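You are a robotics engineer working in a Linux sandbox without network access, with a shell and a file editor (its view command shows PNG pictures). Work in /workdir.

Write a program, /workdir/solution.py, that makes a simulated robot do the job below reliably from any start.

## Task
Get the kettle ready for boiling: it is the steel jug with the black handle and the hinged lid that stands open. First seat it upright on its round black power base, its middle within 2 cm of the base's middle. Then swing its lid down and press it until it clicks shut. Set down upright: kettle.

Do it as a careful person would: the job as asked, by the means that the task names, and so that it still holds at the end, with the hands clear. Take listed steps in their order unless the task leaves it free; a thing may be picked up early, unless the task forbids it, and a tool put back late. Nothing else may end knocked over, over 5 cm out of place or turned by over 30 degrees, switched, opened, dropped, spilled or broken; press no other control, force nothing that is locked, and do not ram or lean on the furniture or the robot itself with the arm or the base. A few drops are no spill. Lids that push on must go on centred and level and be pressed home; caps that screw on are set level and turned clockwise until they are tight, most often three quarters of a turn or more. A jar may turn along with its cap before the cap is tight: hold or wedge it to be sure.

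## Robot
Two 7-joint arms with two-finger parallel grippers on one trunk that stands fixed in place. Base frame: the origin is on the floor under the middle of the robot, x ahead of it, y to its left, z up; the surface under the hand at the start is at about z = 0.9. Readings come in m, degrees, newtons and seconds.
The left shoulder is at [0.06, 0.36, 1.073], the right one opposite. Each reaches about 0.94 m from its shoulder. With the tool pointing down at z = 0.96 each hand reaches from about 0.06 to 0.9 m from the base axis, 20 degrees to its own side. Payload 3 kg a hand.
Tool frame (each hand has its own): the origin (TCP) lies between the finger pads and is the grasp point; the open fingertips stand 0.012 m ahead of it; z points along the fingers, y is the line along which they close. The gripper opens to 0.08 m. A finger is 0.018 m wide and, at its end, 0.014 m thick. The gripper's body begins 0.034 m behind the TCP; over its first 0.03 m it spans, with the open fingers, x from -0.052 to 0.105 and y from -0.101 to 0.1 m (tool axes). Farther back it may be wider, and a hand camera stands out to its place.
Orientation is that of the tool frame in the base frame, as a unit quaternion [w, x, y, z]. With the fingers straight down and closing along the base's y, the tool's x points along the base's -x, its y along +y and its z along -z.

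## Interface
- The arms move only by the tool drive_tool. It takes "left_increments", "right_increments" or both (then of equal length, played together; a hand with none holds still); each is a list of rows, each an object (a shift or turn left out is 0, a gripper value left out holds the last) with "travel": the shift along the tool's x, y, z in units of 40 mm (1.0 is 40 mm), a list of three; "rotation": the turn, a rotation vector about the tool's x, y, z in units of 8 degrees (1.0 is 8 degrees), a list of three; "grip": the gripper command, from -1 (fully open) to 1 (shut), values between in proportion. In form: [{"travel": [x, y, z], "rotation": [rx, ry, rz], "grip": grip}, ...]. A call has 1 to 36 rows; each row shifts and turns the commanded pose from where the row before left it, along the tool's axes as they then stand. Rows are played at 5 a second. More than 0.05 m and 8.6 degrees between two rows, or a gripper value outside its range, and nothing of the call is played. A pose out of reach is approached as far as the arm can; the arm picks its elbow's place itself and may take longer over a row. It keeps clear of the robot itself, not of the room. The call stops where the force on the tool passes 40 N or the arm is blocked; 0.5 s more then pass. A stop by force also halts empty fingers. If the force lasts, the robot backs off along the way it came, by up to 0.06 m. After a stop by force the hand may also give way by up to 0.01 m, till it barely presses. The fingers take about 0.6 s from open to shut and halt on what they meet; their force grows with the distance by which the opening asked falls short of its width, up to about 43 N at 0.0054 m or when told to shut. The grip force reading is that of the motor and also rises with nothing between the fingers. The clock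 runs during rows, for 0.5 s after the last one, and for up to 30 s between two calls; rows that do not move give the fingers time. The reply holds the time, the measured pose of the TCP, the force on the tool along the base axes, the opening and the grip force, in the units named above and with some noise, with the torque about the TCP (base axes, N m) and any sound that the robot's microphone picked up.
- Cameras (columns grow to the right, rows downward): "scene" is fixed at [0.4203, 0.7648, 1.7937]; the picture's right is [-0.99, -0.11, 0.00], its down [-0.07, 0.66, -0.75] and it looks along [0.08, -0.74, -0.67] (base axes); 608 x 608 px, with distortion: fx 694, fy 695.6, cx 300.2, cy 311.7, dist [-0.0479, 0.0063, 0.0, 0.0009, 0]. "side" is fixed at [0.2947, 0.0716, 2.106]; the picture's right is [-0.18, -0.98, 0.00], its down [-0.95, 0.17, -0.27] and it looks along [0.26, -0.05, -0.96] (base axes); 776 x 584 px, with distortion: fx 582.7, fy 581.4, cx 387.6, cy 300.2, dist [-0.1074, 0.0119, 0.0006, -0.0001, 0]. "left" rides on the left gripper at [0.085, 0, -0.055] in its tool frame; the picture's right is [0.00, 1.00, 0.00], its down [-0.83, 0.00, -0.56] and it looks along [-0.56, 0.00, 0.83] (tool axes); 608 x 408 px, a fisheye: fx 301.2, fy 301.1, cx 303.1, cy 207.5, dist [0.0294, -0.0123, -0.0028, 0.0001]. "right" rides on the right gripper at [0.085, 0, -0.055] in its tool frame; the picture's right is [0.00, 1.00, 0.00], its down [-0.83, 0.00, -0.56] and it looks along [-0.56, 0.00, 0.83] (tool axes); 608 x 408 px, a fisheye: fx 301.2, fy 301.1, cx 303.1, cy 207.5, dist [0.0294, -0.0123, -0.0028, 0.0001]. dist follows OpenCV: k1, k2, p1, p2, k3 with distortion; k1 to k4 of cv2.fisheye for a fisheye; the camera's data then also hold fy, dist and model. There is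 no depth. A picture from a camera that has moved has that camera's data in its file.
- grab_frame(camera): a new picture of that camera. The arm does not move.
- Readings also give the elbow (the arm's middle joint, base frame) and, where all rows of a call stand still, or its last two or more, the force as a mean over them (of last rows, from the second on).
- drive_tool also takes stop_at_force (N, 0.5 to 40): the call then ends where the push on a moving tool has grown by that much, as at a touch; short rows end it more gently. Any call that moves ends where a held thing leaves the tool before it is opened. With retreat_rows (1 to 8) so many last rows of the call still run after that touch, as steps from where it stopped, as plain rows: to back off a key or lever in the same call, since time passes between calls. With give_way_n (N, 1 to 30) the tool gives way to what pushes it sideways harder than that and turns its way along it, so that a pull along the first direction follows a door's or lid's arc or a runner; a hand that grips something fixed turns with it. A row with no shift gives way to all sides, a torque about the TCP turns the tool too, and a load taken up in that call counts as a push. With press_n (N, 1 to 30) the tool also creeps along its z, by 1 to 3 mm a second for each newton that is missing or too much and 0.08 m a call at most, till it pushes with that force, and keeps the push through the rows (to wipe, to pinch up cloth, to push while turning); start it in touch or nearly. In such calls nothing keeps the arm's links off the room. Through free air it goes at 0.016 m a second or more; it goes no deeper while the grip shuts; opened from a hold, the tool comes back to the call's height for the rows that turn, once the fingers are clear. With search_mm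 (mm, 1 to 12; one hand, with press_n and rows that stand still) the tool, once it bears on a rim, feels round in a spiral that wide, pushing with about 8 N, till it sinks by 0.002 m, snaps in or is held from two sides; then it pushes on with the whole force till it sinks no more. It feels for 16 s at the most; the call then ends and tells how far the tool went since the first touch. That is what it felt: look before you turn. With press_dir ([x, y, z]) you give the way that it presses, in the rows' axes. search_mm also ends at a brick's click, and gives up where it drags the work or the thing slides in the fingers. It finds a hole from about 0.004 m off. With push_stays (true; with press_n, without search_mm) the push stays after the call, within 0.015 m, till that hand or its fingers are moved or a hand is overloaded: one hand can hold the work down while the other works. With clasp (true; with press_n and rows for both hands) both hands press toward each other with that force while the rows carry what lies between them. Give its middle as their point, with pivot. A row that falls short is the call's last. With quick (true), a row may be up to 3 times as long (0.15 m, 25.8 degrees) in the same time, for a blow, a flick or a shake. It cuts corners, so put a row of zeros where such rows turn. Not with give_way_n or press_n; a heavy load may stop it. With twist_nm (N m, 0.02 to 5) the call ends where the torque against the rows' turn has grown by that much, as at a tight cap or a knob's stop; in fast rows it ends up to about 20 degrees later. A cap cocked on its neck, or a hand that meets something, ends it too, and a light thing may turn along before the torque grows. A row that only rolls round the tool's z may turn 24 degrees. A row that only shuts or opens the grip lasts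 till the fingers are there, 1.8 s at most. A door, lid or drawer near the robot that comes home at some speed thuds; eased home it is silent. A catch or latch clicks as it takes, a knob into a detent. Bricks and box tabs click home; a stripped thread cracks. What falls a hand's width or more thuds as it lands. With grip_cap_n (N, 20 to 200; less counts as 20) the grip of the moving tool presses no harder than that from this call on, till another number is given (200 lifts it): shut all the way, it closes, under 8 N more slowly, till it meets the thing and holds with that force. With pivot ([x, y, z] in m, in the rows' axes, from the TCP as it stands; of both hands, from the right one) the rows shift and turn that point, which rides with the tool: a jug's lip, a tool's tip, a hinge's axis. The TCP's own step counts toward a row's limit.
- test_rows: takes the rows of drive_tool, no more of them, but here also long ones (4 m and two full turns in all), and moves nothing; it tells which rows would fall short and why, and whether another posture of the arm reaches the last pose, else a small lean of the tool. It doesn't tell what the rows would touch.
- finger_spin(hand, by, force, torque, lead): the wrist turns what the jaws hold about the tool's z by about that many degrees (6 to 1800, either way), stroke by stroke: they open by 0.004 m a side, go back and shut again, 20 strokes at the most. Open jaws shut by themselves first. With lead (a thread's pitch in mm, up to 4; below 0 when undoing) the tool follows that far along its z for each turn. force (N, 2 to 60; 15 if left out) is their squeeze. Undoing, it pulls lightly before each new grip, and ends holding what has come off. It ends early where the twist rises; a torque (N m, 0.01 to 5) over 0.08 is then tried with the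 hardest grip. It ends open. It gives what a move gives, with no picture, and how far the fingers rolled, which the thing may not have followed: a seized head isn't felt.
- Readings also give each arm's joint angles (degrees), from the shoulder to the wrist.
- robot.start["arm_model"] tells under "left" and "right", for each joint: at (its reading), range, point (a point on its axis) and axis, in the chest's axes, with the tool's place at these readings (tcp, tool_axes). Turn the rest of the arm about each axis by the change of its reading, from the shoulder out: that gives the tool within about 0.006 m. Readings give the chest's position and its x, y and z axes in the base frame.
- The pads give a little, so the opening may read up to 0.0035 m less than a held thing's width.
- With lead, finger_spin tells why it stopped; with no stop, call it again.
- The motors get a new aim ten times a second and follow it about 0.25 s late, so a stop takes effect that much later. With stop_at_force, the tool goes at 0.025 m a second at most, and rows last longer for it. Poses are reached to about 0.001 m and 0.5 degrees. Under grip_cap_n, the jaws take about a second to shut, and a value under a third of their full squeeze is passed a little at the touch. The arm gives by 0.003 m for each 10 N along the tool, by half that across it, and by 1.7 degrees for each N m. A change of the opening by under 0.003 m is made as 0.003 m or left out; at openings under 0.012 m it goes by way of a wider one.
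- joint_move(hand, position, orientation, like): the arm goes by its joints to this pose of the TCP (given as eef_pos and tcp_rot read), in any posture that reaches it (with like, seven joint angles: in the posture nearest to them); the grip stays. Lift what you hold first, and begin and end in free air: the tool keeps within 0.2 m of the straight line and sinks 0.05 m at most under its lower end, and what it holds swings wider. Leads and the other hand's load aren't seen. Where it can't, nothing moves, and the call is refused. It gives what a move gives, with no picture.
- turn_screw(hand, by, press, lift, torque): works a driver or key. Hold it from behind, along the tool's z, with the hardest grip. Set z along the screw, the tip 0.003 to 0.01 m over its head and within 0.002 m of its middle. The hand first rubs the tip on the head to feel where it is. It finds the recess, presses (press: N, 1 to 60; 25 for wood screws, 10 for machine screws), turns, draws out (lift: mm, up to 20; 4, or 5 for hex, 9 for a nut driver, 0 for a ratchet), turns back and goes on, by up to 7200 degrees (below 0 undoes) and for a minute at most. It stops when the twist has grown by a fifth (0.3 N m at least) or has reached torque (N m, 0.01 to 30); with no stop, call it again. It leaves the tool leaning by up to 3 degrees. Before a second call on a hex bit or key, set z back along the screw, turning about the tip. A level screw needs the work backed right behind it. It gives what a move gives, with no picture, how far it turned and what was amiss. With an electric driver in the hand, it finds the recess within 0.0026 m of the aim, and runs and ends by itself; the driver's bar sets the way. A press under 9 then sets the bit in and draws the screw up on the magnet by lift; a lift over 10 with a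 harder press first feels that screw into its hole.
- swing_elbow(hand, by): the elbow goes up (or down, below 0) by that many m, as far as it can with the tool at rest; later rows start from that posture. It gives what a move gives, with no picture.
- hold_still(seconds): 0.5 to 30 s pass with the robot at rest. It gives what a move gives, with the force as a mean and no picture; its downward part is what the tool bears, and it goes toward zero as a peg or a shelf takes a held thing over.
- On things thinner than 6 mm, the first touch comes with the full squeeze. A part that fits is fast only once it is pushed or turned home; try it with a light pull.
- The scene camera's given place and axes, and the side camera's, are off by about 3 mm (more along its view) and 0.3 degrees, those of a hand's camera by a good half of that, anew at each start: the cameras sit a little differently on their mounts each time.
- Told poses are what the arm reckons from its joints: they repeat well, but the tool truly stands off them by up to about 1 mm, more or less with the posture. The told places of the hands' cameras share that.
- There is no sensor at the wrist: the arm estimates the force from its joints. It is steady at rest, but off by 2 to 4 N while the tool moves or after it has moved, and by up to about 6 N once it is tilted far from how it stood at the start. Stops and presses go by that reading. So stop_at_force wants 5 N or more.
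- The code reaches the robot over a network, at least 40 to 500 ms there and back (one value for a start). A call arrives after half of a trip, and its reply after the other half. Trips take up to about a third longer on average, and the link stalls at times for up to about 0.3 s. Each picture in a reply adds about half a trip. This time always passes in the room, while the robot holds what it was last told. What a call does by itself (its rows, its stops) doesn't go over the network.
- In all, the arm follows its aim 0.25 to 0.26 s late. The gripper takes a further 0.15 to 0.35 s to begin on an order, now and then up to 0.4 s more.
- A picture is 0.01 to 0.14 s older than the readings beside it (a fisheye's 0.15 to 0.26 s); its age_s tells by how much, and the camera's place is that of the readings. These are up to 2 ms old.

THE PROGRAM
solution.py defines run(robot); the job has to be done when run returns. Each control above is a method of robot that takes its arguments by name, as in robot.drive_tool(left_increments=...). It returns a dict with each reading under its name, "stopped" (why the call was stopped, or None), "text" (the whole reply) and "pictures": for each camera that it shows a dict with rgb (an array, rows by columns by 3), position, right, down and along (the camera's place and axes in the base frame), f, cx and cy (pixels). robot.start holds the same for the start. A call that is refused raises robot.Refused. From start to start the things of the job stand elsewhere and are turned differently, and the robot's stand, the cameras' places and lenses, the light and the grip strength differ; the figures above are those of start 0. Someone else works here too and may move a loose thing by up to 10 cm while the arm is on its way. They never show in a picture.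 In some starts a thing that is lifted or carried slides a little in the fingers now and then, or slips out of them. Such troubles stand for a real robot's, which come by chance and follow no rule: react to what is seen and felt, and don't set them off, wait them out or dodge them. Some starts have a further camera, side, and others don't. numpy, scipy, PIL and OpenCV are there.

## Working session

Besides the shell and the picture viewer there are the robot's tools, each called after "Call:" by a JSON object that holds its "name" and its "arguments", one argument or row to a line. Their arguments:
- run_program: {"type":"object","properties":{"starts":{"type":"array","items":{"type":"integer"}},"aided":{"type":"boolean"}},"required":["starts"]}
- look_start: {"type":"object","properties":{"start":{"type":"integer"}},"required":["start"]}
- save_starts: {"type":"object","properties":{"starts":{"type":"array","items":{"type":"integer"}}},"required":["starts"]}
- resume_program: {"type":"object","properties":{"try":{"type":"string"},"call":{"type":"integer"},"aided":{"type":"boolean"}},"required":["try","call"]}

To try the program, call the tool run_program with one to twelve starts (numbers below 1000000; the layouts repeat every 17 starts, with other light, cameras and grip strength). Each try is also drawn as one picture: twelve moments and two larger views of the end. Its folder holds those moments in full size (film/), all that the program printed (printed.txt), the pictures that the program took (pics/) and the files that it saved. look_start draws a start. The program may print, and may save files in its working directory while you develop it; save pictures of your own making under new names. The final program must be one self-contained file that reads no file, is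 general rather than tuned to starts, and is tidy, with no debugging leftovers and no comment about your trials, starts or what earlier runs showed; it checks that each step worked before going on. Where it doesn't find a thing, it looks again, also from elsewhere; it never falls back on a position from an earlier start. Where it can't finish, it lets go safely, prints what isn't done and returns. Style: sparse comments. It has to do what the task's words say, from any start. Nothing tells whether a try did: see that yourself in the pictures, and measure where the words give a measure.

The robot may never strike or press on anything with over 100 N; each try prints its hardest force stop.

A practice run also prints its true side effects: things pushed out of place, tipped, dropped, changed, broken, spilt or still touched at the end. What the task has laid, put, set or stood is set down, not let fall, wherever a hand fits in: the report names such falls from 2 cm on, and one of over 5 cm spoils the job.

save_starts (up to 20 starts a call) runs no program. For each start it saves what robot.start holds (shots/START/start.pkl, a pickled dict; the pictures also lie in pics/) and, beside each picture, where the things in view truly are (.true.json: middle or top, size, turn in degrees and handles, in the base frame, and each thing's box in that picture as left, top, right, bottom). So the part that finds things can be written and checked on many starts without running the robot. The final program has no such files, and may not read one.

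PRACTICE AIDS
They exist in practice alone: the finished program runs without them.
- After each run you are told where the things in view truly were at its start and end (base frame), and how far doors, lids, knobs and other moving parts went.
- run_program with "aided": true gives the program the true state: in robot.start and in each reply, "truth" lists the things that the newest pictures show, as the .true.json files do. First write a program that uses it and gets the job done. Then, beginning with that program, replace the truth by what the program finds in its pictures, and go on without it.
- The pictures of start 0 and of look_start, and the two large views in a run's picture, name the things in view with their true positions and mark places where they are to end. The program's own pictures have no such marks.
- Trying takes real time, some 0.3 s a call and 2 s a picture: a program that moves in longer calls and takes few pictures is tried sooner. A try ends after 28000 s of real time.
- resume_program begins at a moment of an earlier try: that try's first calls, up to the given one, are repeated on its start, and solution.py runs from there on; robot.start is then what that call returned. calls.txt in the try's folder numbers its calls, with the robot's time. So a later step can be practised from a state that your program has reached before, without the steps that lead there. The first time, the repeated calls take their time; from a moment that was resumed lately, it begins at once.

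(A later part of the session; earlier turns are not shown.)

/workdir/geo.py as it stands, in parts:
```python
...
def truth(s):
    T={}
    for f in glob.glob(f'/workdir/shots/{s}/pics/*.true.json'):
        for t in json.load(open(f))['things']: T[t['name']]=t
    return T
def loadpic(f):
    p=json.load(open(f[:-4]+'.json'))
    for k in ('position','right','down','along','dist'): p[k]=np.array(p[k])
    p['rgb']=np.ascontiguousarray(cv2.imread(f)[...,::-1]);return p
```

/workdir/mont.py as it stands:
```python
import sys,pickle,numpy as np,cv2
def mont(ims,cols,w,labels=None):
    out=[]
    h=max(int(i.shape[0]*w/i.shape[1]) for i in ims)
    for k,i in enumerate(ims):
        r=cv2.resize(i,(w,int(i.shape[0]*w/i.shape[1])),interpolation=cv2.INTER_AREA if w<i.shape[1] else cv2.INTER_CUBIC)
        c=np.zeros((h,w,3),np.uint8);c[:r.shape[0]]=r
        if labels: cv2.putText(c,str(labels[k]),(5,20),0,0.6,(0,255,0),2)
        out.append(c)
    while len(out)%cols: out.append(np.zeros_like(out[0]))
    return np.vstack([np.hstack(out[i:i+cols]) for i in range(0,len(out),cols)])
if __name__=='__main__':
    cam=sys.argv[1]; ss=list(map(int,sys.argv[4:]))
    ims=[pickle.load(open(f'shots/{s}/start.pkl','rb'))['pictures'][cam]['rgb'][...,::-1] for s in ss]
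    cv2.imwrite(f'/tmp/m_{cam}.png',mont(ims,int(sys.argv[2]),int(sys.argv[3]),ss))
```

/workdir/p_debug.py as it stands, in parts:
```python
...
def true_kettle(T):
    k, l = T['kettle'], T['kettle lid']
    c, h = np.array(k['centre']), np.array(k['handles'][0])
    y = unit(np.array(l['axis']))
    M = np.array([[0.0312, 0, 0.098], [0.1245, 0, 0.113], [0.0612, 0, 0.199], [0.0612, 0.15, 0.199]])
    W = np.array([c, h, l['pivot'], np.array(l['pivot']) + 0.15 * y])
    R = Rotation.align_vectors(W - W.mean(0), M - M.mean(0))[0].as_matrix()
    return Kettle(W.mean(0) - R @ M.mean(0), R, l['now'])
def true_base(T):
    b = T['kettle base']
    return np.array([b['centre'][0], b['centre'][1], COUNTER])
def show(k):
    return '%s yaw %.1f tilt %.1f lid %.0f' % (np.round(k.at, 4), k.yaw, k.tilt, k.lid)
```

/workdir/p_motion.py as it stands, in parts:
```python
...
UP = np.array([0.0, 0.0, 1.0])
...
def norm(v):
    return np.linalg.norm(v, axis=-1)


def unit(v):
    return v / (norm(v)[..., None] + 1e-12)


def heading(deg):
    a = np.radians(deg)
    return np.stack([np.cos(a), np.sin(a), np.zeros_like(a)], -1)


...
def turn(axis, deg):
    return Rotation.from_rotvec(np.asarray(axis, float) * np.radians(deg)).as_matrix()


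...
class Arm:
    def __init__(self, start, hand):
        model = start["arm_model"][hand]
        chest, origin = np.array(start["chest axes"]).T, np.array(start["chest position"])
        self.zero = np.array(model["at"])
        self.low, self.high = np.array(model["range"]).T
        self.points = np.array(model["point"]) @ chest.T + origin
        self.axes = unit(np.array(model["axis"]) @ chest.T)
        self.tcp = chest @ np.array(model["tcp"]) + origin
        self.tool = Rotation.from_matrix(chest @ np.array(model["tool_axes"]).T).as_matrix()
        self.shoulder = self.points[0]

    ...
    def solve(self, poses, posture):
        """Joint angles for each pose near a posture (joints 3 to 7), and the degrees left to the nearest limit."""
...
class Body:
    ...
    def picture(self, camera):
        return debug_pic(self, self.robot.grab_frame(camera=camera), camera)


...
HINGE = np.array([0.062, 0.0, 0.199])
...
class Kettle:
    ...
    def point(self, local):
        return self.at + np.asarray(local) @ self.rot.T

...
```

View /tmp/c.png

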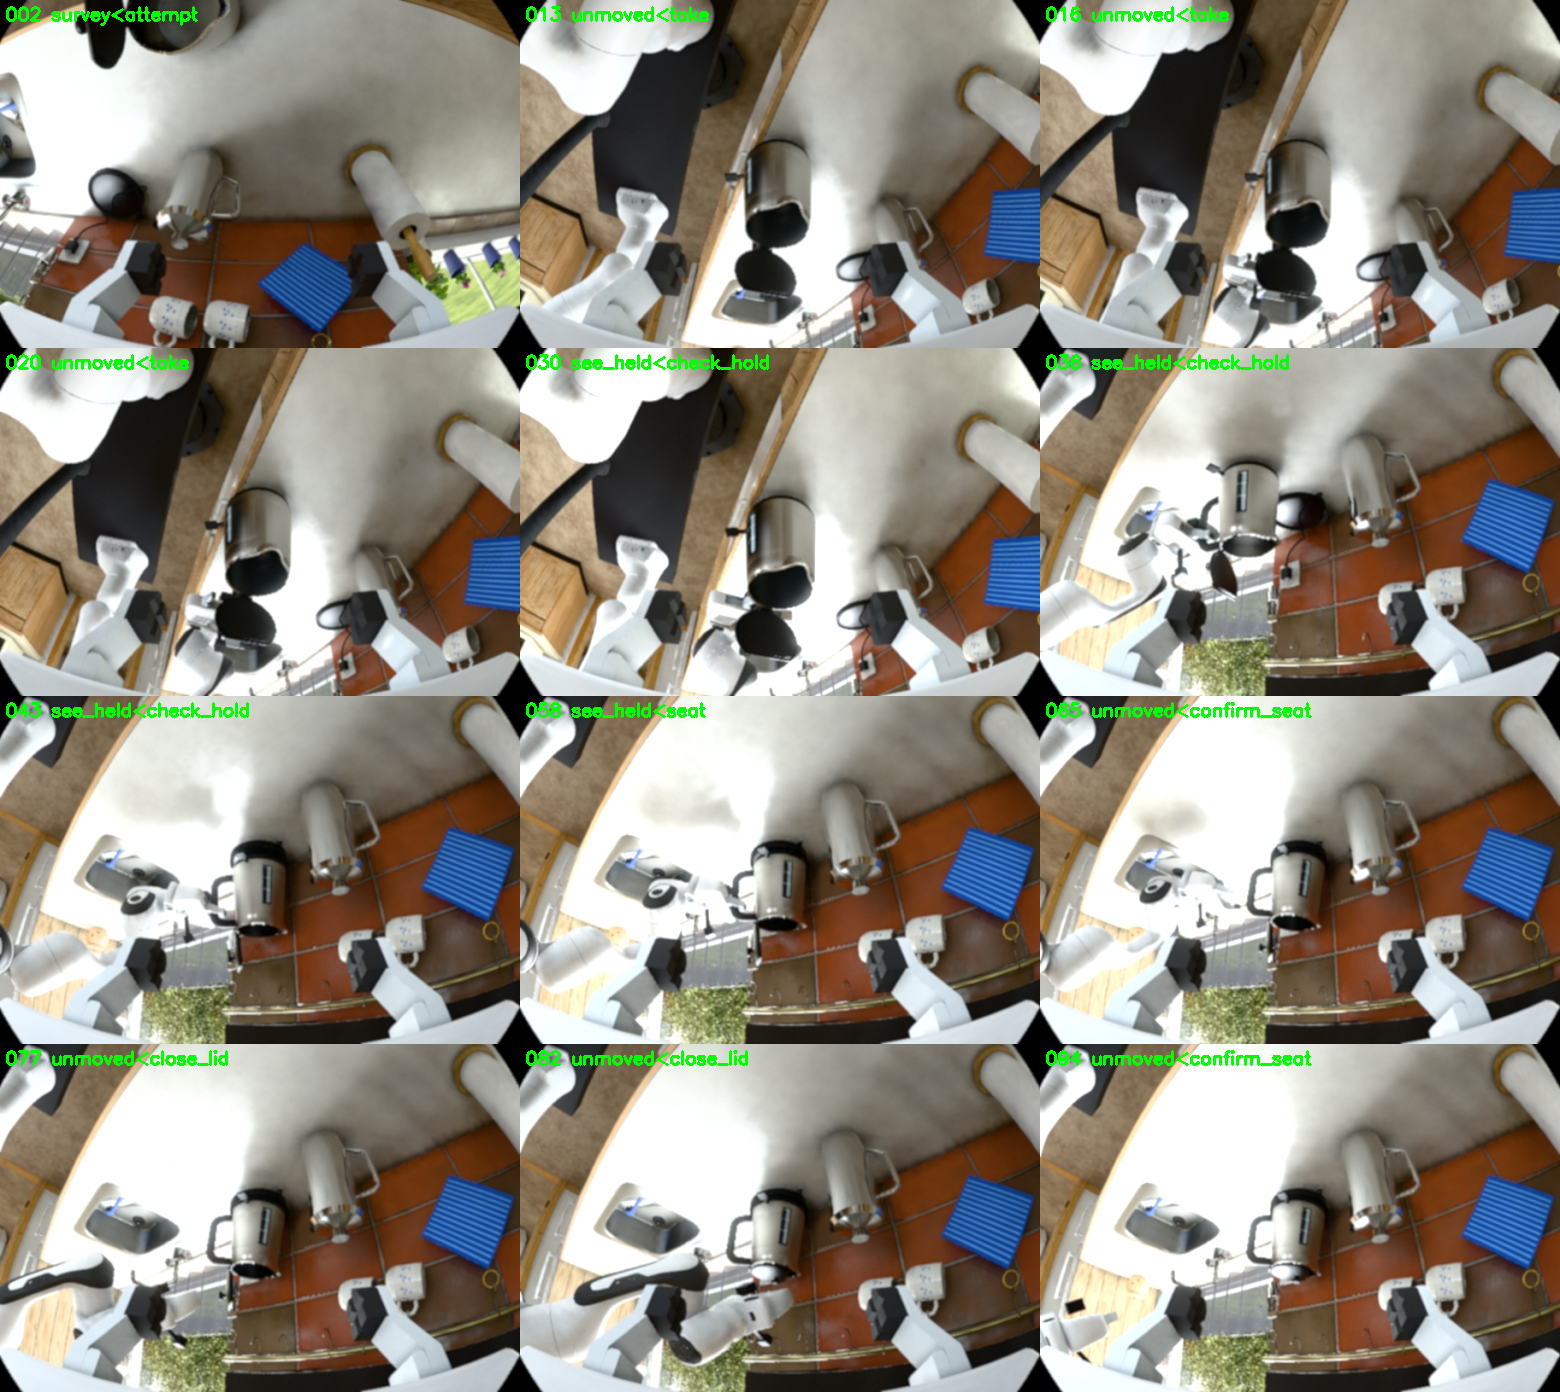

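```bash
cd /workdir && cat > p_vision.py <<'E'


class View:
    def __init__(self, picture):
        self.picture = picture
        self.position = np.array(picture["position"], float)
        self.axes = np.column_stack([picture[axis] for axis in ("right", "down", "along")])
        self.fisheye = picture.get("model") == "fisheye"
        # How far off the camera's told place (m) and axes (rad) may be.
        self.doubt = (0.0015, 0.002) if self.fisheye else (0.003, 0.004)
        self.image = cv2.GaussianBlur(np.asarray(picture["rgb"], np.float32), (0, 0), 0.7) + 10

    def project(self, points):
        x, y, z = np.moveaxis((points - self.position) @ self.axes, -1, 0)
        k = self.picture.get("dist", np.zeros(5))
        r = np.hypot(x, y) + 1e-9
        angle = np.arctan2(r, z)
        if self.fisheye:
            scale = angle * np.polyval([k[3], k[2], k[1], k[0], 1], angle ** 2) / r
            u, v = x * scale, y * scale
        else:
            x, y = x / np.maximum(z, 0.01), y / np.maximum(z, 0.01)
            r2 = x * x + y * y
            scale = np.polyval([k[4], k[1], k[0], 1], r2) + 2 * (k[2] * y + k[3] * x)
            u, v = x * scale + k[3] * r2, y * scale + k[2] * r2
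        f = self.picture["f"]
        u, v = self.picture["cx"] + f * u, self.picture["cy"] + self.picture.get("fy", f) * v
        rows, columns = self.image.shape[:2]
        # The gripper fills the foot of a hand camera's picture.
        inside = (u > 2) & (u < columns - 3) & (v > 2) & (v < (0.92 if self.fisheye else 0.99) * rows)
        return u.astype(np.float32), v.astype(np.float32), inside & (angle < (1.08 if self.fisheye else 0.9))

    def sample(self, points):
        u, v, inside = self.project(points)
        return cv2.remap(self.image, u, v, cv2.INTER_LINEAR, borderMode=cv2.BORDER_REPLICATE), inside


def edges(points, radius=0.0, taper=0.0, face=0.0, dark=True, lid=False):
    """The edge on one side of a thin line or a tube through the points; a face has to be turned to the camera."""
    points = np.array(points, float)
    n = len(points)
    tangent = unit(np.gradient(points, axis=0, edge_order=2))
    rest = [np.broadcast_to(column, n)[:, None] for column in (radius, taper, dark, lid)]
    return np.hstack([points, tangent, np.broadcast_to(face, (n, 3)), *rest])


def ring(radius, z, first=0, last=350, n=36):
    return radius * heading(np.linspace(first, last, n)) + z * UP


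def spread(points, n):
    points = np.array(points, float)
    way = np.r_[0, np.cumsum(norm(np.diff(points, axis=0)))]
    return np.column_stack([np.interp(np.linspace(0, way[-1], n), way, c) for c in points.T])


HEIGHT, FOOT, TAPER = 0.196, 0.0793, 0.088
LID_MIDDLE, LID_RADIUS, LID_FRONT = np.array([-0.062, 0, 0.003]), 0.061, -0.113


def kettle_outline(lid):
    handle = spread([(80, 0, 180), (100, 0, 181), (113, 0, 176), (122, 0, 166), (126, 0, 152), (130, 0, 70),
                     (126, 0, 55), (115, 0, 44), (90, 0, 38)], 24) / 1000
    z = np.linspace(0.03, 0.185, 12)
    axis, wall = z[:, None] * UP, FOOT - TAPER * z
    top, bottom = ring(0.078, 0.014), ring(0.078, 0.001)[::-1]
    parts = [edges(handle, 0.0113), edges(handle[::-1], 0.0113),
             edges(axis, wall, TAPER, dark=False), edges(axis[::-1], wall[::-1], -TAPER, dark=False),
             edges(top[::-1], face=unit(top[::-1] * [1, 1, 0])), edges(bottom[::-1], face=unit(bottom[::-1] * [1, 1, 0]))]
    if lid > 30:
        parts.append(edges(ring(0.060, HEIGHT, -140, 140, 24), face=UP))
    swing = turn([0, 1, 0], lid)
    for border in (ring(LID_RADIUS, 0, -140, 140, 28) + LID_MIDDLE, np.linspace([LID_FRONT, 0.028, 0.003], [LID_FRONT, -0.028, 0.003], 5)):
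        border = HINGE + border @ swing.T
        parts += [edges(border, 0.002, face=swing[:, 2], lid=True), edges(border[::-1], 0.002, face=-swing[:, 2], lid=True)]
    return np.vstack(parts)


def base_outline():
    top, bottom = ring(0.0895, 0.022), ring(0.0895, 0.002)
    return np.vstack([edges(top, face=-unit(top * [1, 1, 0])), edges(bottom, face=unit(bottom * [1, 1, 0]))])


def dot(a, b):
    return np.einsum("...i,...i", a, b)


def silhouette(outline, eye):
    """Points of the outline as seen from the eye, their outward normals and whether they show."""
    centre, tangent, face = outline[:, 0:3], outline[:, 3:6], outline[:, 6:9]
    radius, taper = outline[:, 9], outline[:, 10]
    sight = eye - centre
    along = dot(sight, tangent)
    across = sight - along[..., None] * tangent
    distance = norm(across) + 1e-9
    across /= distance[..., None]
    cos = np.clip((radius - taper * along) / distance, -1, 1)
    out = cos[..., None] * across + np.sqrt(1 - cos ** 2)[..., None] * np.cross(tangent, across)
    facing = dot(sight, face) >= 0.1 * norm(sight) * norm(face)
    shows = facing & (np.abs(cos) < 0.9) & (distance > 0.25 * np.abs(along))
    return centre + radius[:, None] * out, unit(out + taper[:, None] * tangent), shows


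def behind_kettle(points, eye, lid):
    """Whether the kettle's body or lid hides these points; all in the kettle's frame."""
    sight = eye - points
    rise = np.where(np.abs(sight[..., 2]) < 1e-6, 1e-6, sight[..., 2])
    ends = -points[..., 2] / rise, (HEIGHT - points[..., 2]) / rise
    first, last = np.maximum(0, np.minimum(*ends)), np.maximum(*ends)
    nearest = np.clip(-dot(points[..., :2], sight[..., :2]) / (dot(sight[..., :2], sight[..., :2]) + 1e-9), first, last)
    nearest = points + nearest[..., None] * sight
    hidden = (last > first + 0.002) & (norm(nearest[..., :2]) < FOOT - TAPER * nearest[..., 2] - 0.004)
    swing = turn([0, 1, 0], lid)
    points, sight = (points - HINGE) @ swing - LID_MIDDLE, sight @ swing
    way = -points[..., 2] / np.where(np.abs(sight[..., 2]) < 1e-6, 1e-6, sight[..., 2])
    return hidden | ((way * norm(sight) > 0.01) & (norm(points + way[..., None] * sight) < LID_RADIUS))
E
cat > data.py <<'E'
import glob, json, numpy as np, cv2, geo
from scipy.spatial.transform import Rotation
def load(*files):
    g={}
    exec(''.join(open('/workdir/'+f).read() for f in files), g); g['QUIET']=True
    return g
G=load('p_motion.py','p_debug.py','p_vision.py'); globals().update({k:v for k,v in G.items() if not k.startswith('__')})
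def frames(run):
    d=glob.glob(f'/workdir/runs/{run}*')[0]
    fs=sorted(f for f in glob.glob(d+'/pics/*.png') if '/000_' not in f); L=json.load(open(d+'/log.json'))
    out=[]; T={}
    for f,l in zip(fs,L):
        if l['cam']=='right' or not out or l['cam'] in out[-1]['files']: out.append({'run':run,'stage':l['stage'],'files':{},'state':l.get('state'),'n':f.split('/')[-1][:3]})
        out[-1]['files'][l['cam']]=f
        for t in l['truth']: T[t['name']]=t
        if 'kettle' in T: out[-1]['kettle']=true_kettle(T); out[-1]['base']=true_base(T)
    return out
def shot(s):
    T=geo.truth(s)
    return {'run':f'shot{s}','stage':'survey','n':'000','files':{f.split('_')[-1][:-4]:f for f in sorted(glob.glob(f'/workdir/shots/{s}/pics/000_*.png'))},'kettle':true_kettle(T),'base':true_base(T),'state':None}
def views(fr,cams=None): 
    V=[]
    for c,f in fr['files'].items():
        if cams is None or c in cams: V.append(View(geo.loadpic(f))); V[-1].name=c
    return V
RUNS=['009_start4','009_start8','010_start100','010_start101','010_start102','010_start108','010_start112','010_start113']
def draw(v,k,base=None,size=600,span=0.22,gamma=0.6):
    c=k.point([0.02,0,0.14]) if k is not None else base
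    u,w,_=v.project(c); d=norm(c-v.position); r=min(v.picture['f']*span/d,230); s=size/2/r
    if r==230: u,w=304,204
    M=np.array([[s,0,size/2-u*s],[0,s,size/2-w*s]])
    im=cv2.warpAffine(np.ascontiguousarray(v.picture['rgb'][...,::-1]),M,(size,size),flags=cv2.INTER_CUBIC)
    im=(255*(im/255.)**gamma).astype(np.uint8)
    items=[]
    if k is not None:
        o=kettle_outline(k.lid); eye=(v.position-k.at)@k.rot
        X,N,ok=silhouette(o,eye); ok&=~behind_kettle(X,eye,k.lid); items.append((k.point(X)[ok],(N@k.rot.T)[ok],(0,255,0)))
    if base is not None:
        X,N,ok=silhouette(base_outline(),v.position-base); X=X+base
        if k is not None: ok&=~behind_kettle((X-k.at)@k.rot,eye,k.lid)
        items.append((X[ok],N[ok],(0,0,255)))
    for X,N,col in items:
        a,b,_=v.project(X); a2,b2,_=v.project(X+0.005*N)
        for p,q in zip(np.c_[a,b,np.ones(len(a))]@M.T,np.c_[a2,b2,np.ones(len(a))]@M.T):
            if np.abs(p).max()<3000:
                cv2.line(im,tuple((p*16).astype(int)),tuple((q*16).astype(int)),(255,200,0),1,cv2.LINE_AA,4); cv2.circle(im,tuple((p*16).astype(int)),24,col,-1,cv2.LINE_AA,4)
    return im
E
python - <<'E'
from data import *
from mont import mont
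F=frames('010_start102')
for i,f in enumerate(F): print(i,f['n'],f['stage'],list(f['files']),show(f['kettle']))
ims=[];nm=[]
for i,cams in ((0,('right','scene')),(1,('right','left')),(2,('right',)),(6,('right','left')),(10,('right',)),(12,('right',))):
    for v in views(F[i],cams): ims.append(draw(v,F[i]['kettle'],F[i]['base'])); nm.append(f'{i} {v.name}')
cv2.imwrite('/tmp/c.png',mont(ims,3,600,nm))
E
```

```text
0 001 survey<attempt ['right', 'left', 'scene'] [0.49   0.1804 0.9001] yaw -90.0 tilt 0.0 lid 82
1 010 unmoved<take ['right', 'left'] [0.49   0.1804 0.9001] yaw -90.0 tilt 0.0 lid 82
2 014 unmoved<take ['right', 'left'] [0.49   0.1804 0.9001] yaw -90.0 tilt 0.0 lid 82
3 017 unmoved<take ['right', 'left'] [0.49   0.1804 0.9001] yaw -90.0 tilt 0.0 lid 82
4 023 take<attempt ['right'] [0.491  0.1797 0.8999] yaw -90.0 tilt 0.1 lid 82
5 027 see_held<check_hold ['right', 'left'] [0.4971 0.1796 0.9301] yaw -92.4 tilt 0.5 lid 82
6 033 see_held<check_hold ['right', 'left', 'scene'] [ 0.6685 -0.1506  0.9208] yaw -114.8 tilt 1.0 lid 82
7 039 see_held<check_hold ['right', 'left', 'scene'] [ 0.8677 -0.157   0.942 ] yaw -136.3 tilt 0.3 lid 82
8 048 see_held<seat ['right', 'left', 'scene'] [ 0.8674 -0.1569  0.916 ] yaw -135.4 tilt 0.1 lid 82
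9 054 unmoved<confirm_seat ['right', 'left', 'scene'] [ 0.8672 -0.1573  0.9159] yaw -135.8 tilt 0.2 lid 82
10 065 unmoved<close_lid ['right', 'left'] [ 0.8672 -0.1573  0.9159] yaw -135.8 tilt 0.2 lid 82
11 070 unmoved<close_lid ['right', 'left'] [ 0.8672 -0.1573  0.9159] yaw -135.8 tilt 0.2 lid 3
12 078 unmoved<confirm_seat ['right', 'left', 'scene'] [ 0.8672 -0.1573  0.9159] yaw -135.8 tilt 0.2 lid -0
```

View /tmp/c.png

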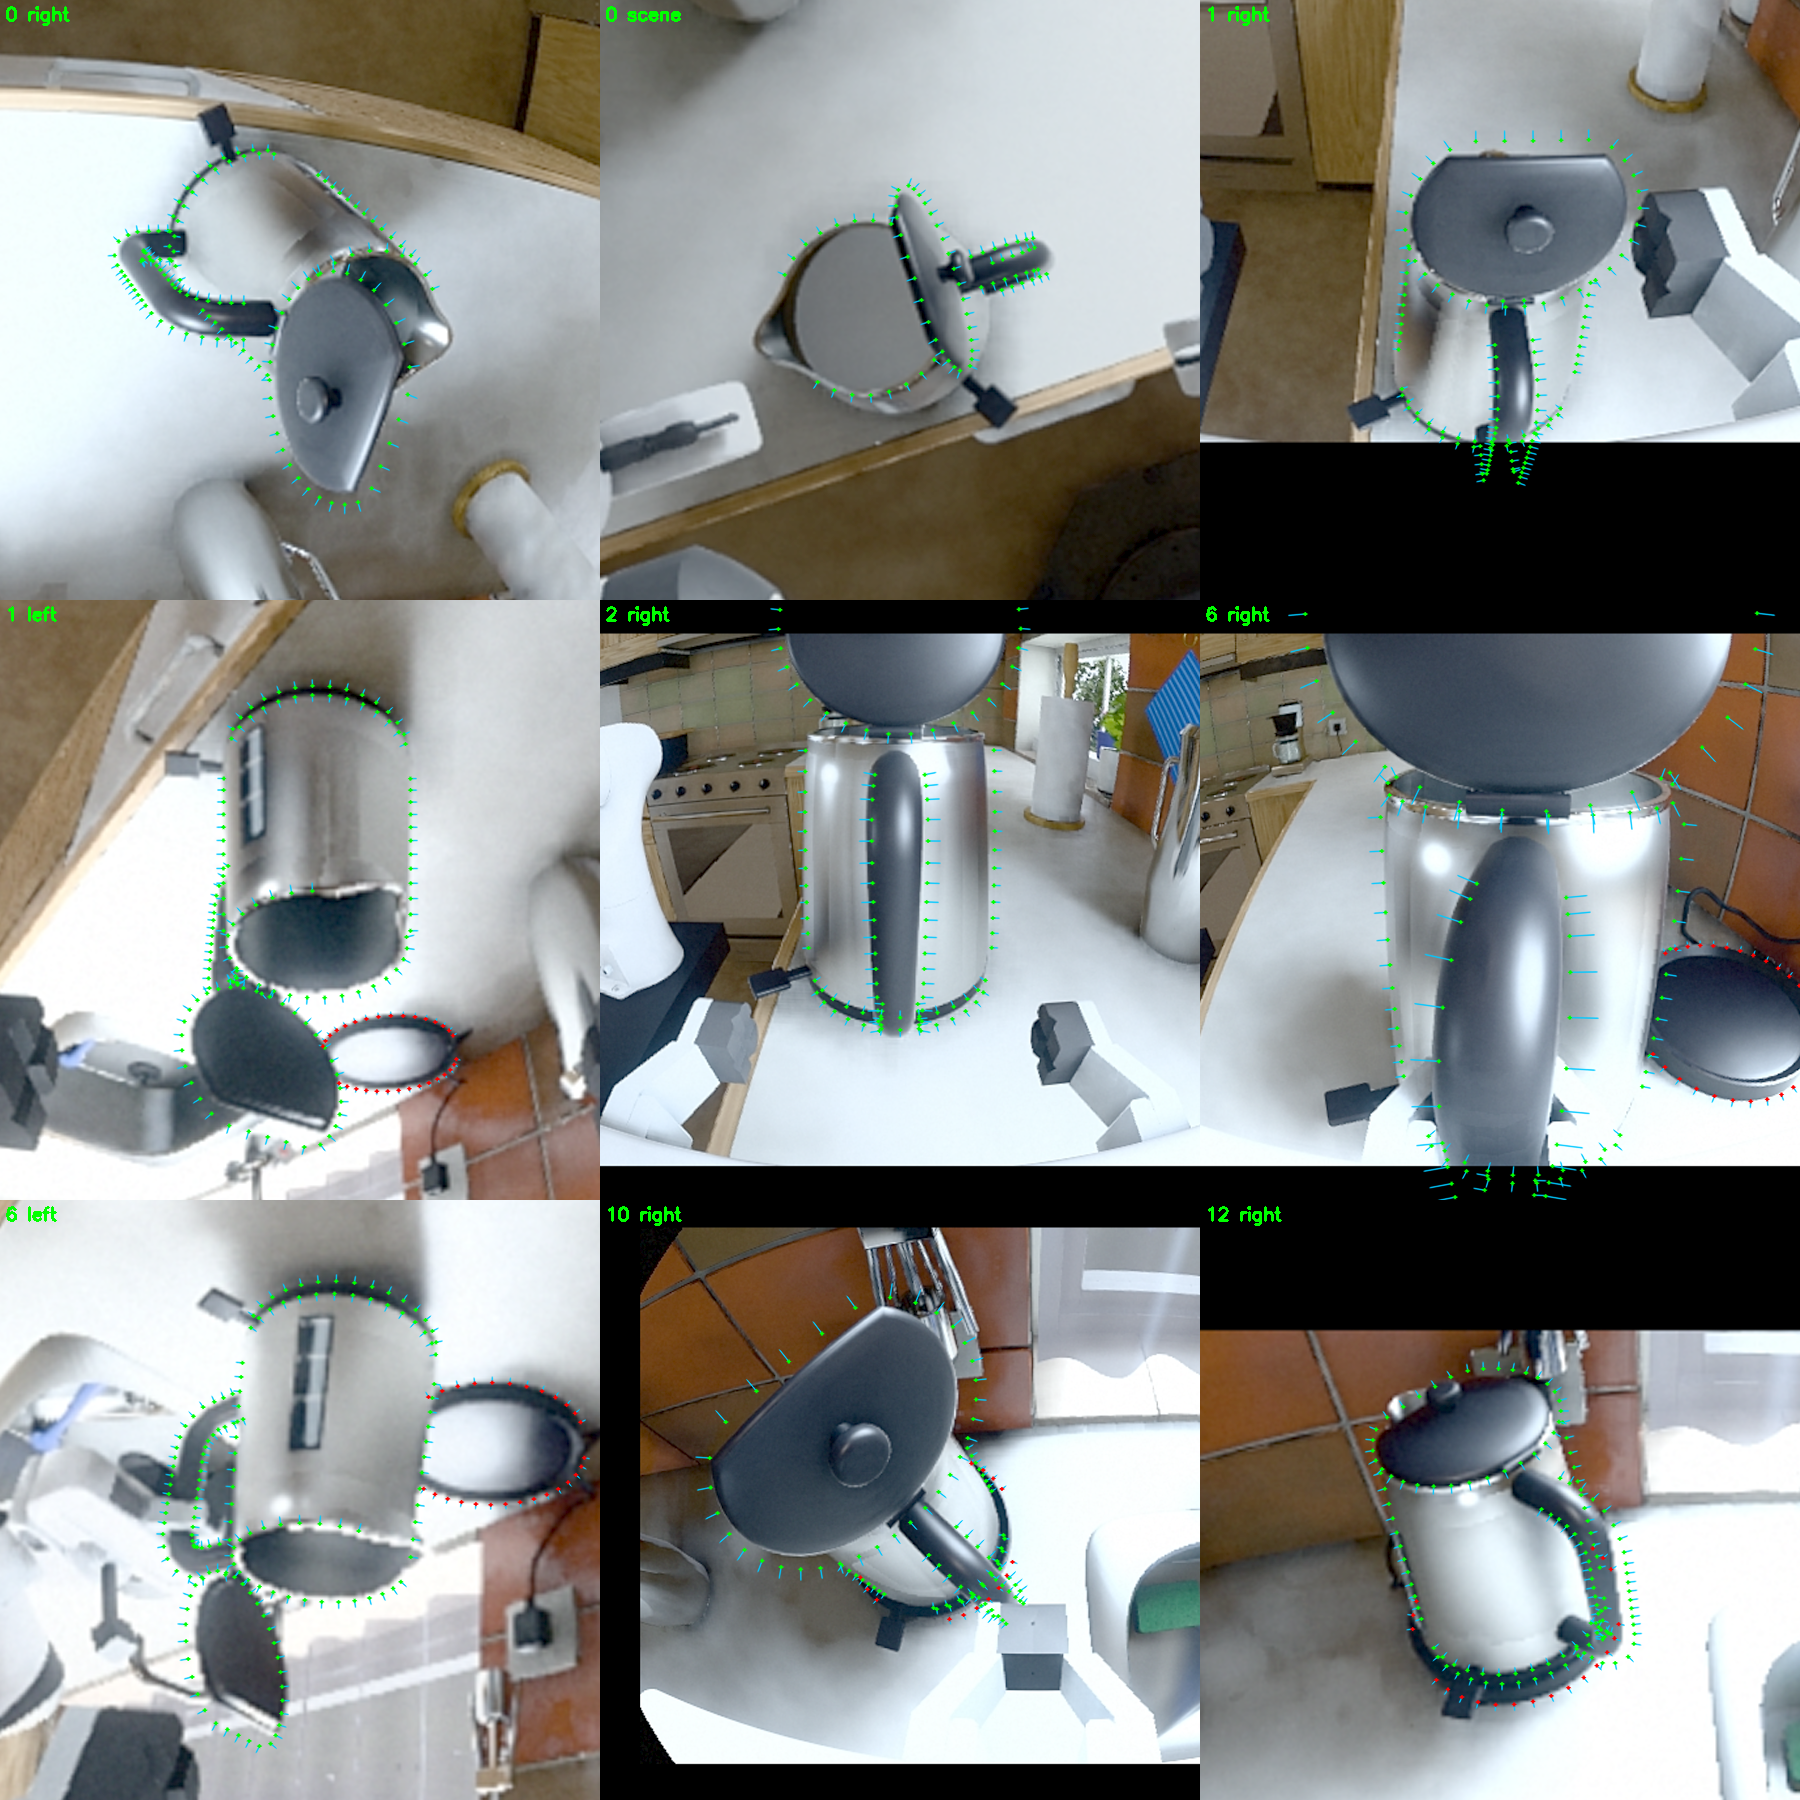

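```bash
cd /workdir && cat >> p_vision.py <<'E'


def step_strength(inner, outer, dark):
    step = np.log(outer / inner)
    return np.where(dark, step.mean(-1), 0.58 * norm(step))


def measure(view, points, normals, dark, reach):
    """How far along each normal the best edge lies, how clear it is (0 to 1) and the size of a pixel there."""
    pixel = norm(points - view.position) / view.picture["f"]
    reach = np.maximum(reach, 3 * pixel)
    steps = np.linspace(-1, 1, 25)
    offsets, half = reach[:, None] * steps, np.maximum(pixel, reach / 12)[:, None]
    inner, outer = (view.sample(points[:, None] + (offsets + side * half)[..., None] * normals[:, None])[0] for side in (-1, 1))
    rise = np.where(dark[:, None], (outer - inner).mean(-1), 0.58 * norm(outer - inner))
    clear = np.tanh(step_strength(inner, outer, dark[:, None]) / 0.3)
    peaks = (rise[:, 1:-1] >= rise[:, :-2]) & (rise[:, 1:-1] > rise[:, 2:])
    merit = np.where(peaks, clear[:, 1:-1] * (1 - 0.4 * steps[1:-1] ** 2), 0)
    row, best = np.arange(len(points)), merit.argmax(1) + 1
    a, b, c = rise[row, best - 1], rise[row, best], rise[row, best + 1]
    offset = offsets[row, best] + reach / 12 * np.clip(0.5 * (a - c) / np.minimum(a - 2 * b + c, -1e-6), -0.5, 0.5)
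    return offset, np.where(merit.max(1) > 0, np.clip(1.25 * clear[row, best] - 0.25, 0, 1), 0), pixel
E
cat > calib.py <<'E'
from data import *
import pickle
from scipy.optimize import least_squares
P0=dict(h0z=180,h1z=181,h2r=113,h2z=176,h3r=122,h3z=166,h4r=126,h4z=152,h45r=128,h5r=129,h6r=125,h6z=55,h7r=115,h7z=44,h8z=38,rho=11.3,foot=79.3,top=62,bulge=0,bandr=78,bandz=12,botr=78,botz=1,rimr=60,rimz=196,lidx=-61,lidz=3,lidr=57,lidy=0,front=-104,frontz=3,baser=89.5,basez=22,baser0=89.5,basez0=2)
names=list(P0)
def outl(p,lid):
    p={k:v/1000 for k,v in zip(names,p)}
    ctl=np.array([(.08,0,p['h0z']),(.1,0,p['h1z']),(p['h2r'],0,p['h2z']),(p['h3r'],0,p['h3z']),(p['h4r'],0,p['h4z']),(p['h45r'],0,.11),(p['h5r'],0,.07),(p['h6r'],0,p['h6z']),(p['h7r'],0,p['h7z']),(.09,0,p['h8z'])])
    handle=spread(ctl,24)
    z=np.linspace(0.03,0.185,12); tp=(p['foot']-p['top'])/0.196
    axis,wall=z[:,None]*UP,p['foot']-tp*z+p['bulge']*(1-((z-0.1)/0.1)**2)
    top,bottom=ring(p['bandr'],p['bandz'])[::-1],ring(p['botr'],p['botz'])
    parts=[edges(handle,p['rho']),edges(handle[::-1],p['rho']),edges(axis,wall,tp,dark=False),edges(axis[::-1],wall[::-1],-tp,dark=False),
       edges(top,face=unit(top*[1,1,0])),edges(bottom,face=unit(bottom*[1,1,0])),edges(ring(p['rimr'],p['rimz'],-130,130,24),face=UP*(1 if lid>30 else -1))]
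    swing=turn([0,1,0],lid)
    for border in (ring(p['lidr'],p['lidz'],-130,130,28)*[1,1+p['lidy']/p['lidr'],1]+[p['lidx'],0,0],np.linspace([p['front'],0.028,p['frontz']],[p['front'],-0.028,p['frontz']],5)):
        border=HINGE+border@swing.T
        parts+=[edges(border,0.002,face=swing[:,2],lid=True),edges(border[::-1],0.002,face=-swing[:,2],lid=True)]
    t,b=ring(p['baser'],p['basez']),ring(p['baser0'],p['basez0'])
    lab=np.concatenate([np.full(len(q),i) for i,q in enumerate(parts)])
    return np.vstack(parts),np.vstack([edges(t,face=-unit(t*[1,1,0])),edges(b,face=unit(b*[1,1,0]))]),lab
PN=['handleA','handleB','sideA','sideB','bandtop','bandbot','rim','lidtop','lidbot','fronttop','frontbot','base']
FR=[f for r in RUNS for f in frames(r)[:13]]
FR=[f for f in FR if 'base' in f]
items=[]; cams={}
for f in FR:
    for v in views(f):
        v.image=v.image.astype(np.float32); v.picture={k:x for k,x in v.picture.items() if k!='rgb'}
        items.append((f,v,cams.setdefault((f['run'],v.name),len(cams)),v.position.copy(),v.axes.copy()))
print(len(items),len(cams))
def pts(p,f,v,cache):
    k=f['kettle']; key=round(k.lid)
    if key not in cache: cache[key]=outl(p,k.lid)
    o,bo,lab=cache[key]; eye=(v.position-k.at)@k.rot
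    X,N,ok=silhouette(o,eye); ok&=~behind_kettle(X,eye,k.lid)
    if k.at[2]>0.91 and norm((k.at-f['base'])[:2])<0.05: ok&=lab!=5
    Xb,Nb,okb=silhouette(bo,v.position-f['base']); Xb=Xb+f['base']; okb&=~behind_kettle((Xb-k.at)@k.rot,eye,k.lid)
    if f['run']=='010_start100': okb[:]=False
    return np.vstack([k.point(X),Xb]),np.vstack([N@k.rot.T,Nb]),np.r_[ok,okb],np.r_[o[:,11]>0,np.ones(len(Xb),bool)],np.r_[lab,np.full(len(Xb),11)]
p=np.array(list(P0.values()),float); C=np.zeros((len(cams),6))
for it,reach in enumerate((0.01,0.008,0.006,0.004,0.004,0.003)):
    rows=[];cache={};caches=[{} for _ in p]
    for f,v,ci,pos,ax in items:
        v.position=pos+ax@C[ci,:3]; v.axes=ax@turn(C[ci,3:],57.3)
        X,N,ok,dark,lab=pts(p,f,v,cache); ok&=v.project(X)[2]
        if ok.sum()<5: continue
        off,q,px=measure(v,X[ok],N[ok],dark[ok],reach)
        J=np.zeros((ok.sum(),len(p)+6*len(cams)),np.float32)
        for j in range(len(p)):
            d=p.copy(); d[j]+=0.1; J[:,j]=dot(pts(d,f,v,caches[j])[0][ok]-X[ok],N[ok])/0.1
        J[:,len(p)+6*ci:len(p)+6*ci+6]=-np.hstack([N[ok]@ax,np.cross(X[ok]-v.position,N[ok])@v.axes])
        rows.append((J,off,q,px,lab[ok]))
    J,off,q,px,lab=[np.concatenate(c) for c in zip(*rows)]
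    sig=np.hypot(0.6*px,0.0007); x=np.zeros(J.shape[1])
    pr=np.r_[np.full(len(p),3.),np.tile([0.002]*3+[0.003]*3,len(cams))]/4; x0=np.r_[p-np.array(list(P0.values())),C.ravel()]
    for _ in range(5):
        r=off-J@x; w=q/sig**2/(1+(r/np.maximum(sig,reach/4))**2)**2
        x=np.linalg.solve((J.T*w)@J+np.diag(1/pr**2),(J.T*w)@off-x0/pr**2)
    p+=x[:len(p)]; C+=x[len(p):].reshape(-1,6)
    print(it,len(off),'mad',np.median(np.abs(r[q>0.5]))*1000)
print({n:round(float(v),1) for n,v in zip(names,p)})
for i,n in enumerate(PN):
    m=lab==i; g=m&(q>0.4); print(n,m.sum(),'match %.2f'%(q[m]*(np.abs(r[m])<np.maximum(0.0015,px[m]))).mean(),'mad %.2f'%(1000*np.median(np.abs(r[g]))),'near %.2f far %.2f'%(1000*np.median(r[g&(px<0.0012)]),1000*np.median(r[g&(px>0.0012)])))
for k,ci in cams.items(): print(k,(C[ci,:3]*1000).round(1),(C[ci,3:]*57.3).round(2))
E
time python calib.py
```

```text
276 31
0 33459 mad 0.9554717753665916
1 30412 mad 0.7815553915884051
2 30304 mad 0.7552032390574066
3 30311 mad 0.7381021286928028
4 30352 mad 0.7406625824294674
5 30359 mad 0.7431176761901094
{'h0z': 180.0, 'h1z': 180.9, 'h2r': 111.7, 'h2z': 174.0, 'h3r': 119.8, 'h3z': 165.1, 'h4r': 122.6, 'h4z': 151.7, 'h45r': 124.5, 'h5r': 125.4, 'h6r': 122.0, 'h6z': 56.7, 'h7r': 112.7, 'h7z': 47.4, 'h8z': 40.5, 'rho': 11.0, 'foot': 80.9, 'top': 58.8, 'bulge': 0.2, 'bandr': 78.3, 'bandz': 16.3, 'botr': 78.7, 'botz': 3.1, 'rimr': 55.9, 'rimz': 195.1, 'lidx': -61.6, 'lidz': -0.6, 'lidr': 57.0, 'lidy': -0.6, 'front': -101.9, 'frontz': -0.6, 'baser': 90.0, 'basez': 21.0, 'baser0': 89.5, 'basez0': 1.5}
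handleA 4354 match 0.56 mad 0.90 near 0.12 far -0.59
handleB 4541 match 0.66 mad 0.73 near 0.32 far -0.45
sideA 2719 match 0.55 mad 0.69 near -0.10 far 0.03
sideB 2770 match 0.48 mad 0.92 near -0.06 far 0.16
bandtop 2782 match 0.71 mad 0.59 near 0.27 far 0.04
bandbot 1144 match 0.74 mad 0.54 near -0.33 far 0.14
rim 1325 match 0.40 mad 1.21 near 0.30 far 0.22
lidtop 3690 match 0.59 mad 0.74 near 0.09 far 0.04
lidbot 2069 match 0.62 mad 0.71 near 0.05 far -0.05
fronttop 462 match 0.21 mad 2.18 near 0.29 far -0.05
frontbot 370 match 0.56 mad 0.78 near -0.34 far -0.31
base 4133 match 0.64 mad 0.73 near 0.25 far -0.04
('009_start4', 'right') [ 0.9 -1.2 -1.1] [-0.    0.06 -0.04]
('009_start4', 'left') [-0.7 -0.6 -0.3] [ 0.05 -0.13  0.01]
('009_start4', 'scene') [-0.8 -0.2 -0.3] [ 0.04 -0.11  0.  ]
('009_start4', 'side') [ 0.9 -0.2 -0.1] [ 0.02  0.12 -0.03]
('009_start8', 'right') [ 1.6 -1.2  4.6] [0.1  0.07 0.01]
('009_start8', 'left') [ 2.4 -0.6 -1.6] [ 0.03  0.27 -0.02]
('009_start8', 'scene') [ 0.3  1.9 -0.5] [-0.26  0.04 -0.03]
('009_start8', 'side') [ 0.2 -0.9 -0.3] [0.14 0.02 0.01]
('010_start100', 'right') [ 1.   0.  -3.7] [-0.09  0.05  0.06]
('010_start100', 'left') [ 1.2  0.7 -1.7] [-0.06  0.03  0.01]
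('010_start100', 'scene') [-0.3 -1.6  0.1] [ 0.22 -0.07 -0.01]
('010_start100', 'side') [-0.9 -0.1  0.3] [ 0.03 -0.1   0.04]
('010_start101', 'right') [ 0.2  0.2 -0.7] [ 0.03  0.06 -0.  ]
('010_start101', 'left') [ 1.3 -0.9  2. ] [ 0.1   0.11 -0.  ]
('010_start101', 'scene') [0.1 0.5 0.5] [-0.04 -0.02 -0.07]
('010_start101', 'side') [ 1.   0.1 -0.6] [-0.02  0.09 -0.04]
('010_start102', 'right') [ 2.2  0.7 -1.1] [-0.03  0.14 -0.  ]
('010_start102', 'left') [-0.3  0.  -0.4] [-0.07 -0.02  0.04]
('010_start102', 'scene') [0.2 0.4 0.6] [-0.07  0.03  0.06]
('010_start108', 'right') [ 1.5 -1.2  0.9] [ 0.01  0.07 -0.02]
('010_start108', 'left') [ 0.8  0.4 -0.1] [-0.02  0.01  0.  ]
('010_start108', 'scene') [-1.   1.2  0.2] [-0.14 -0.03  0.1 ]
('010_start108', 'side') [ 0.9 -0.1 -0.1] [ 0.01  0.13 -0.03]
('010_start112', 'right') [ 2.4  0.4 -1.3] [-0.05  0.12 -0.  ]
('010_start112', 'left') [ 0.7  1.6 -0.4] [-0.15  0.11 -0.02]
('010_start112', 'scene') [-1.3  1.  -1. ] [-0.12 -0.28 -0.06]
('010_start112', 'side') [-1.  -0.   0.6] [-0.03 -0.11 -0.05]
('010_start113', 'right') [1.2 0.1 0.9] [0.08 0.06 0.06]
('010_start113', 'left') [-0.4  1.1  0.8] [-0.07  0.02  0.03]
('010_start113', 'scene') [-0.2  2.4 -0.2] [-0.31 -0.02  0.19]
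('010_start113', 'side') [-0.6  0.2 -0.2] [-0.06 -0.09  0.03]
real	0m34.177s
user	0m34.304s
sys	0m2.016s
```

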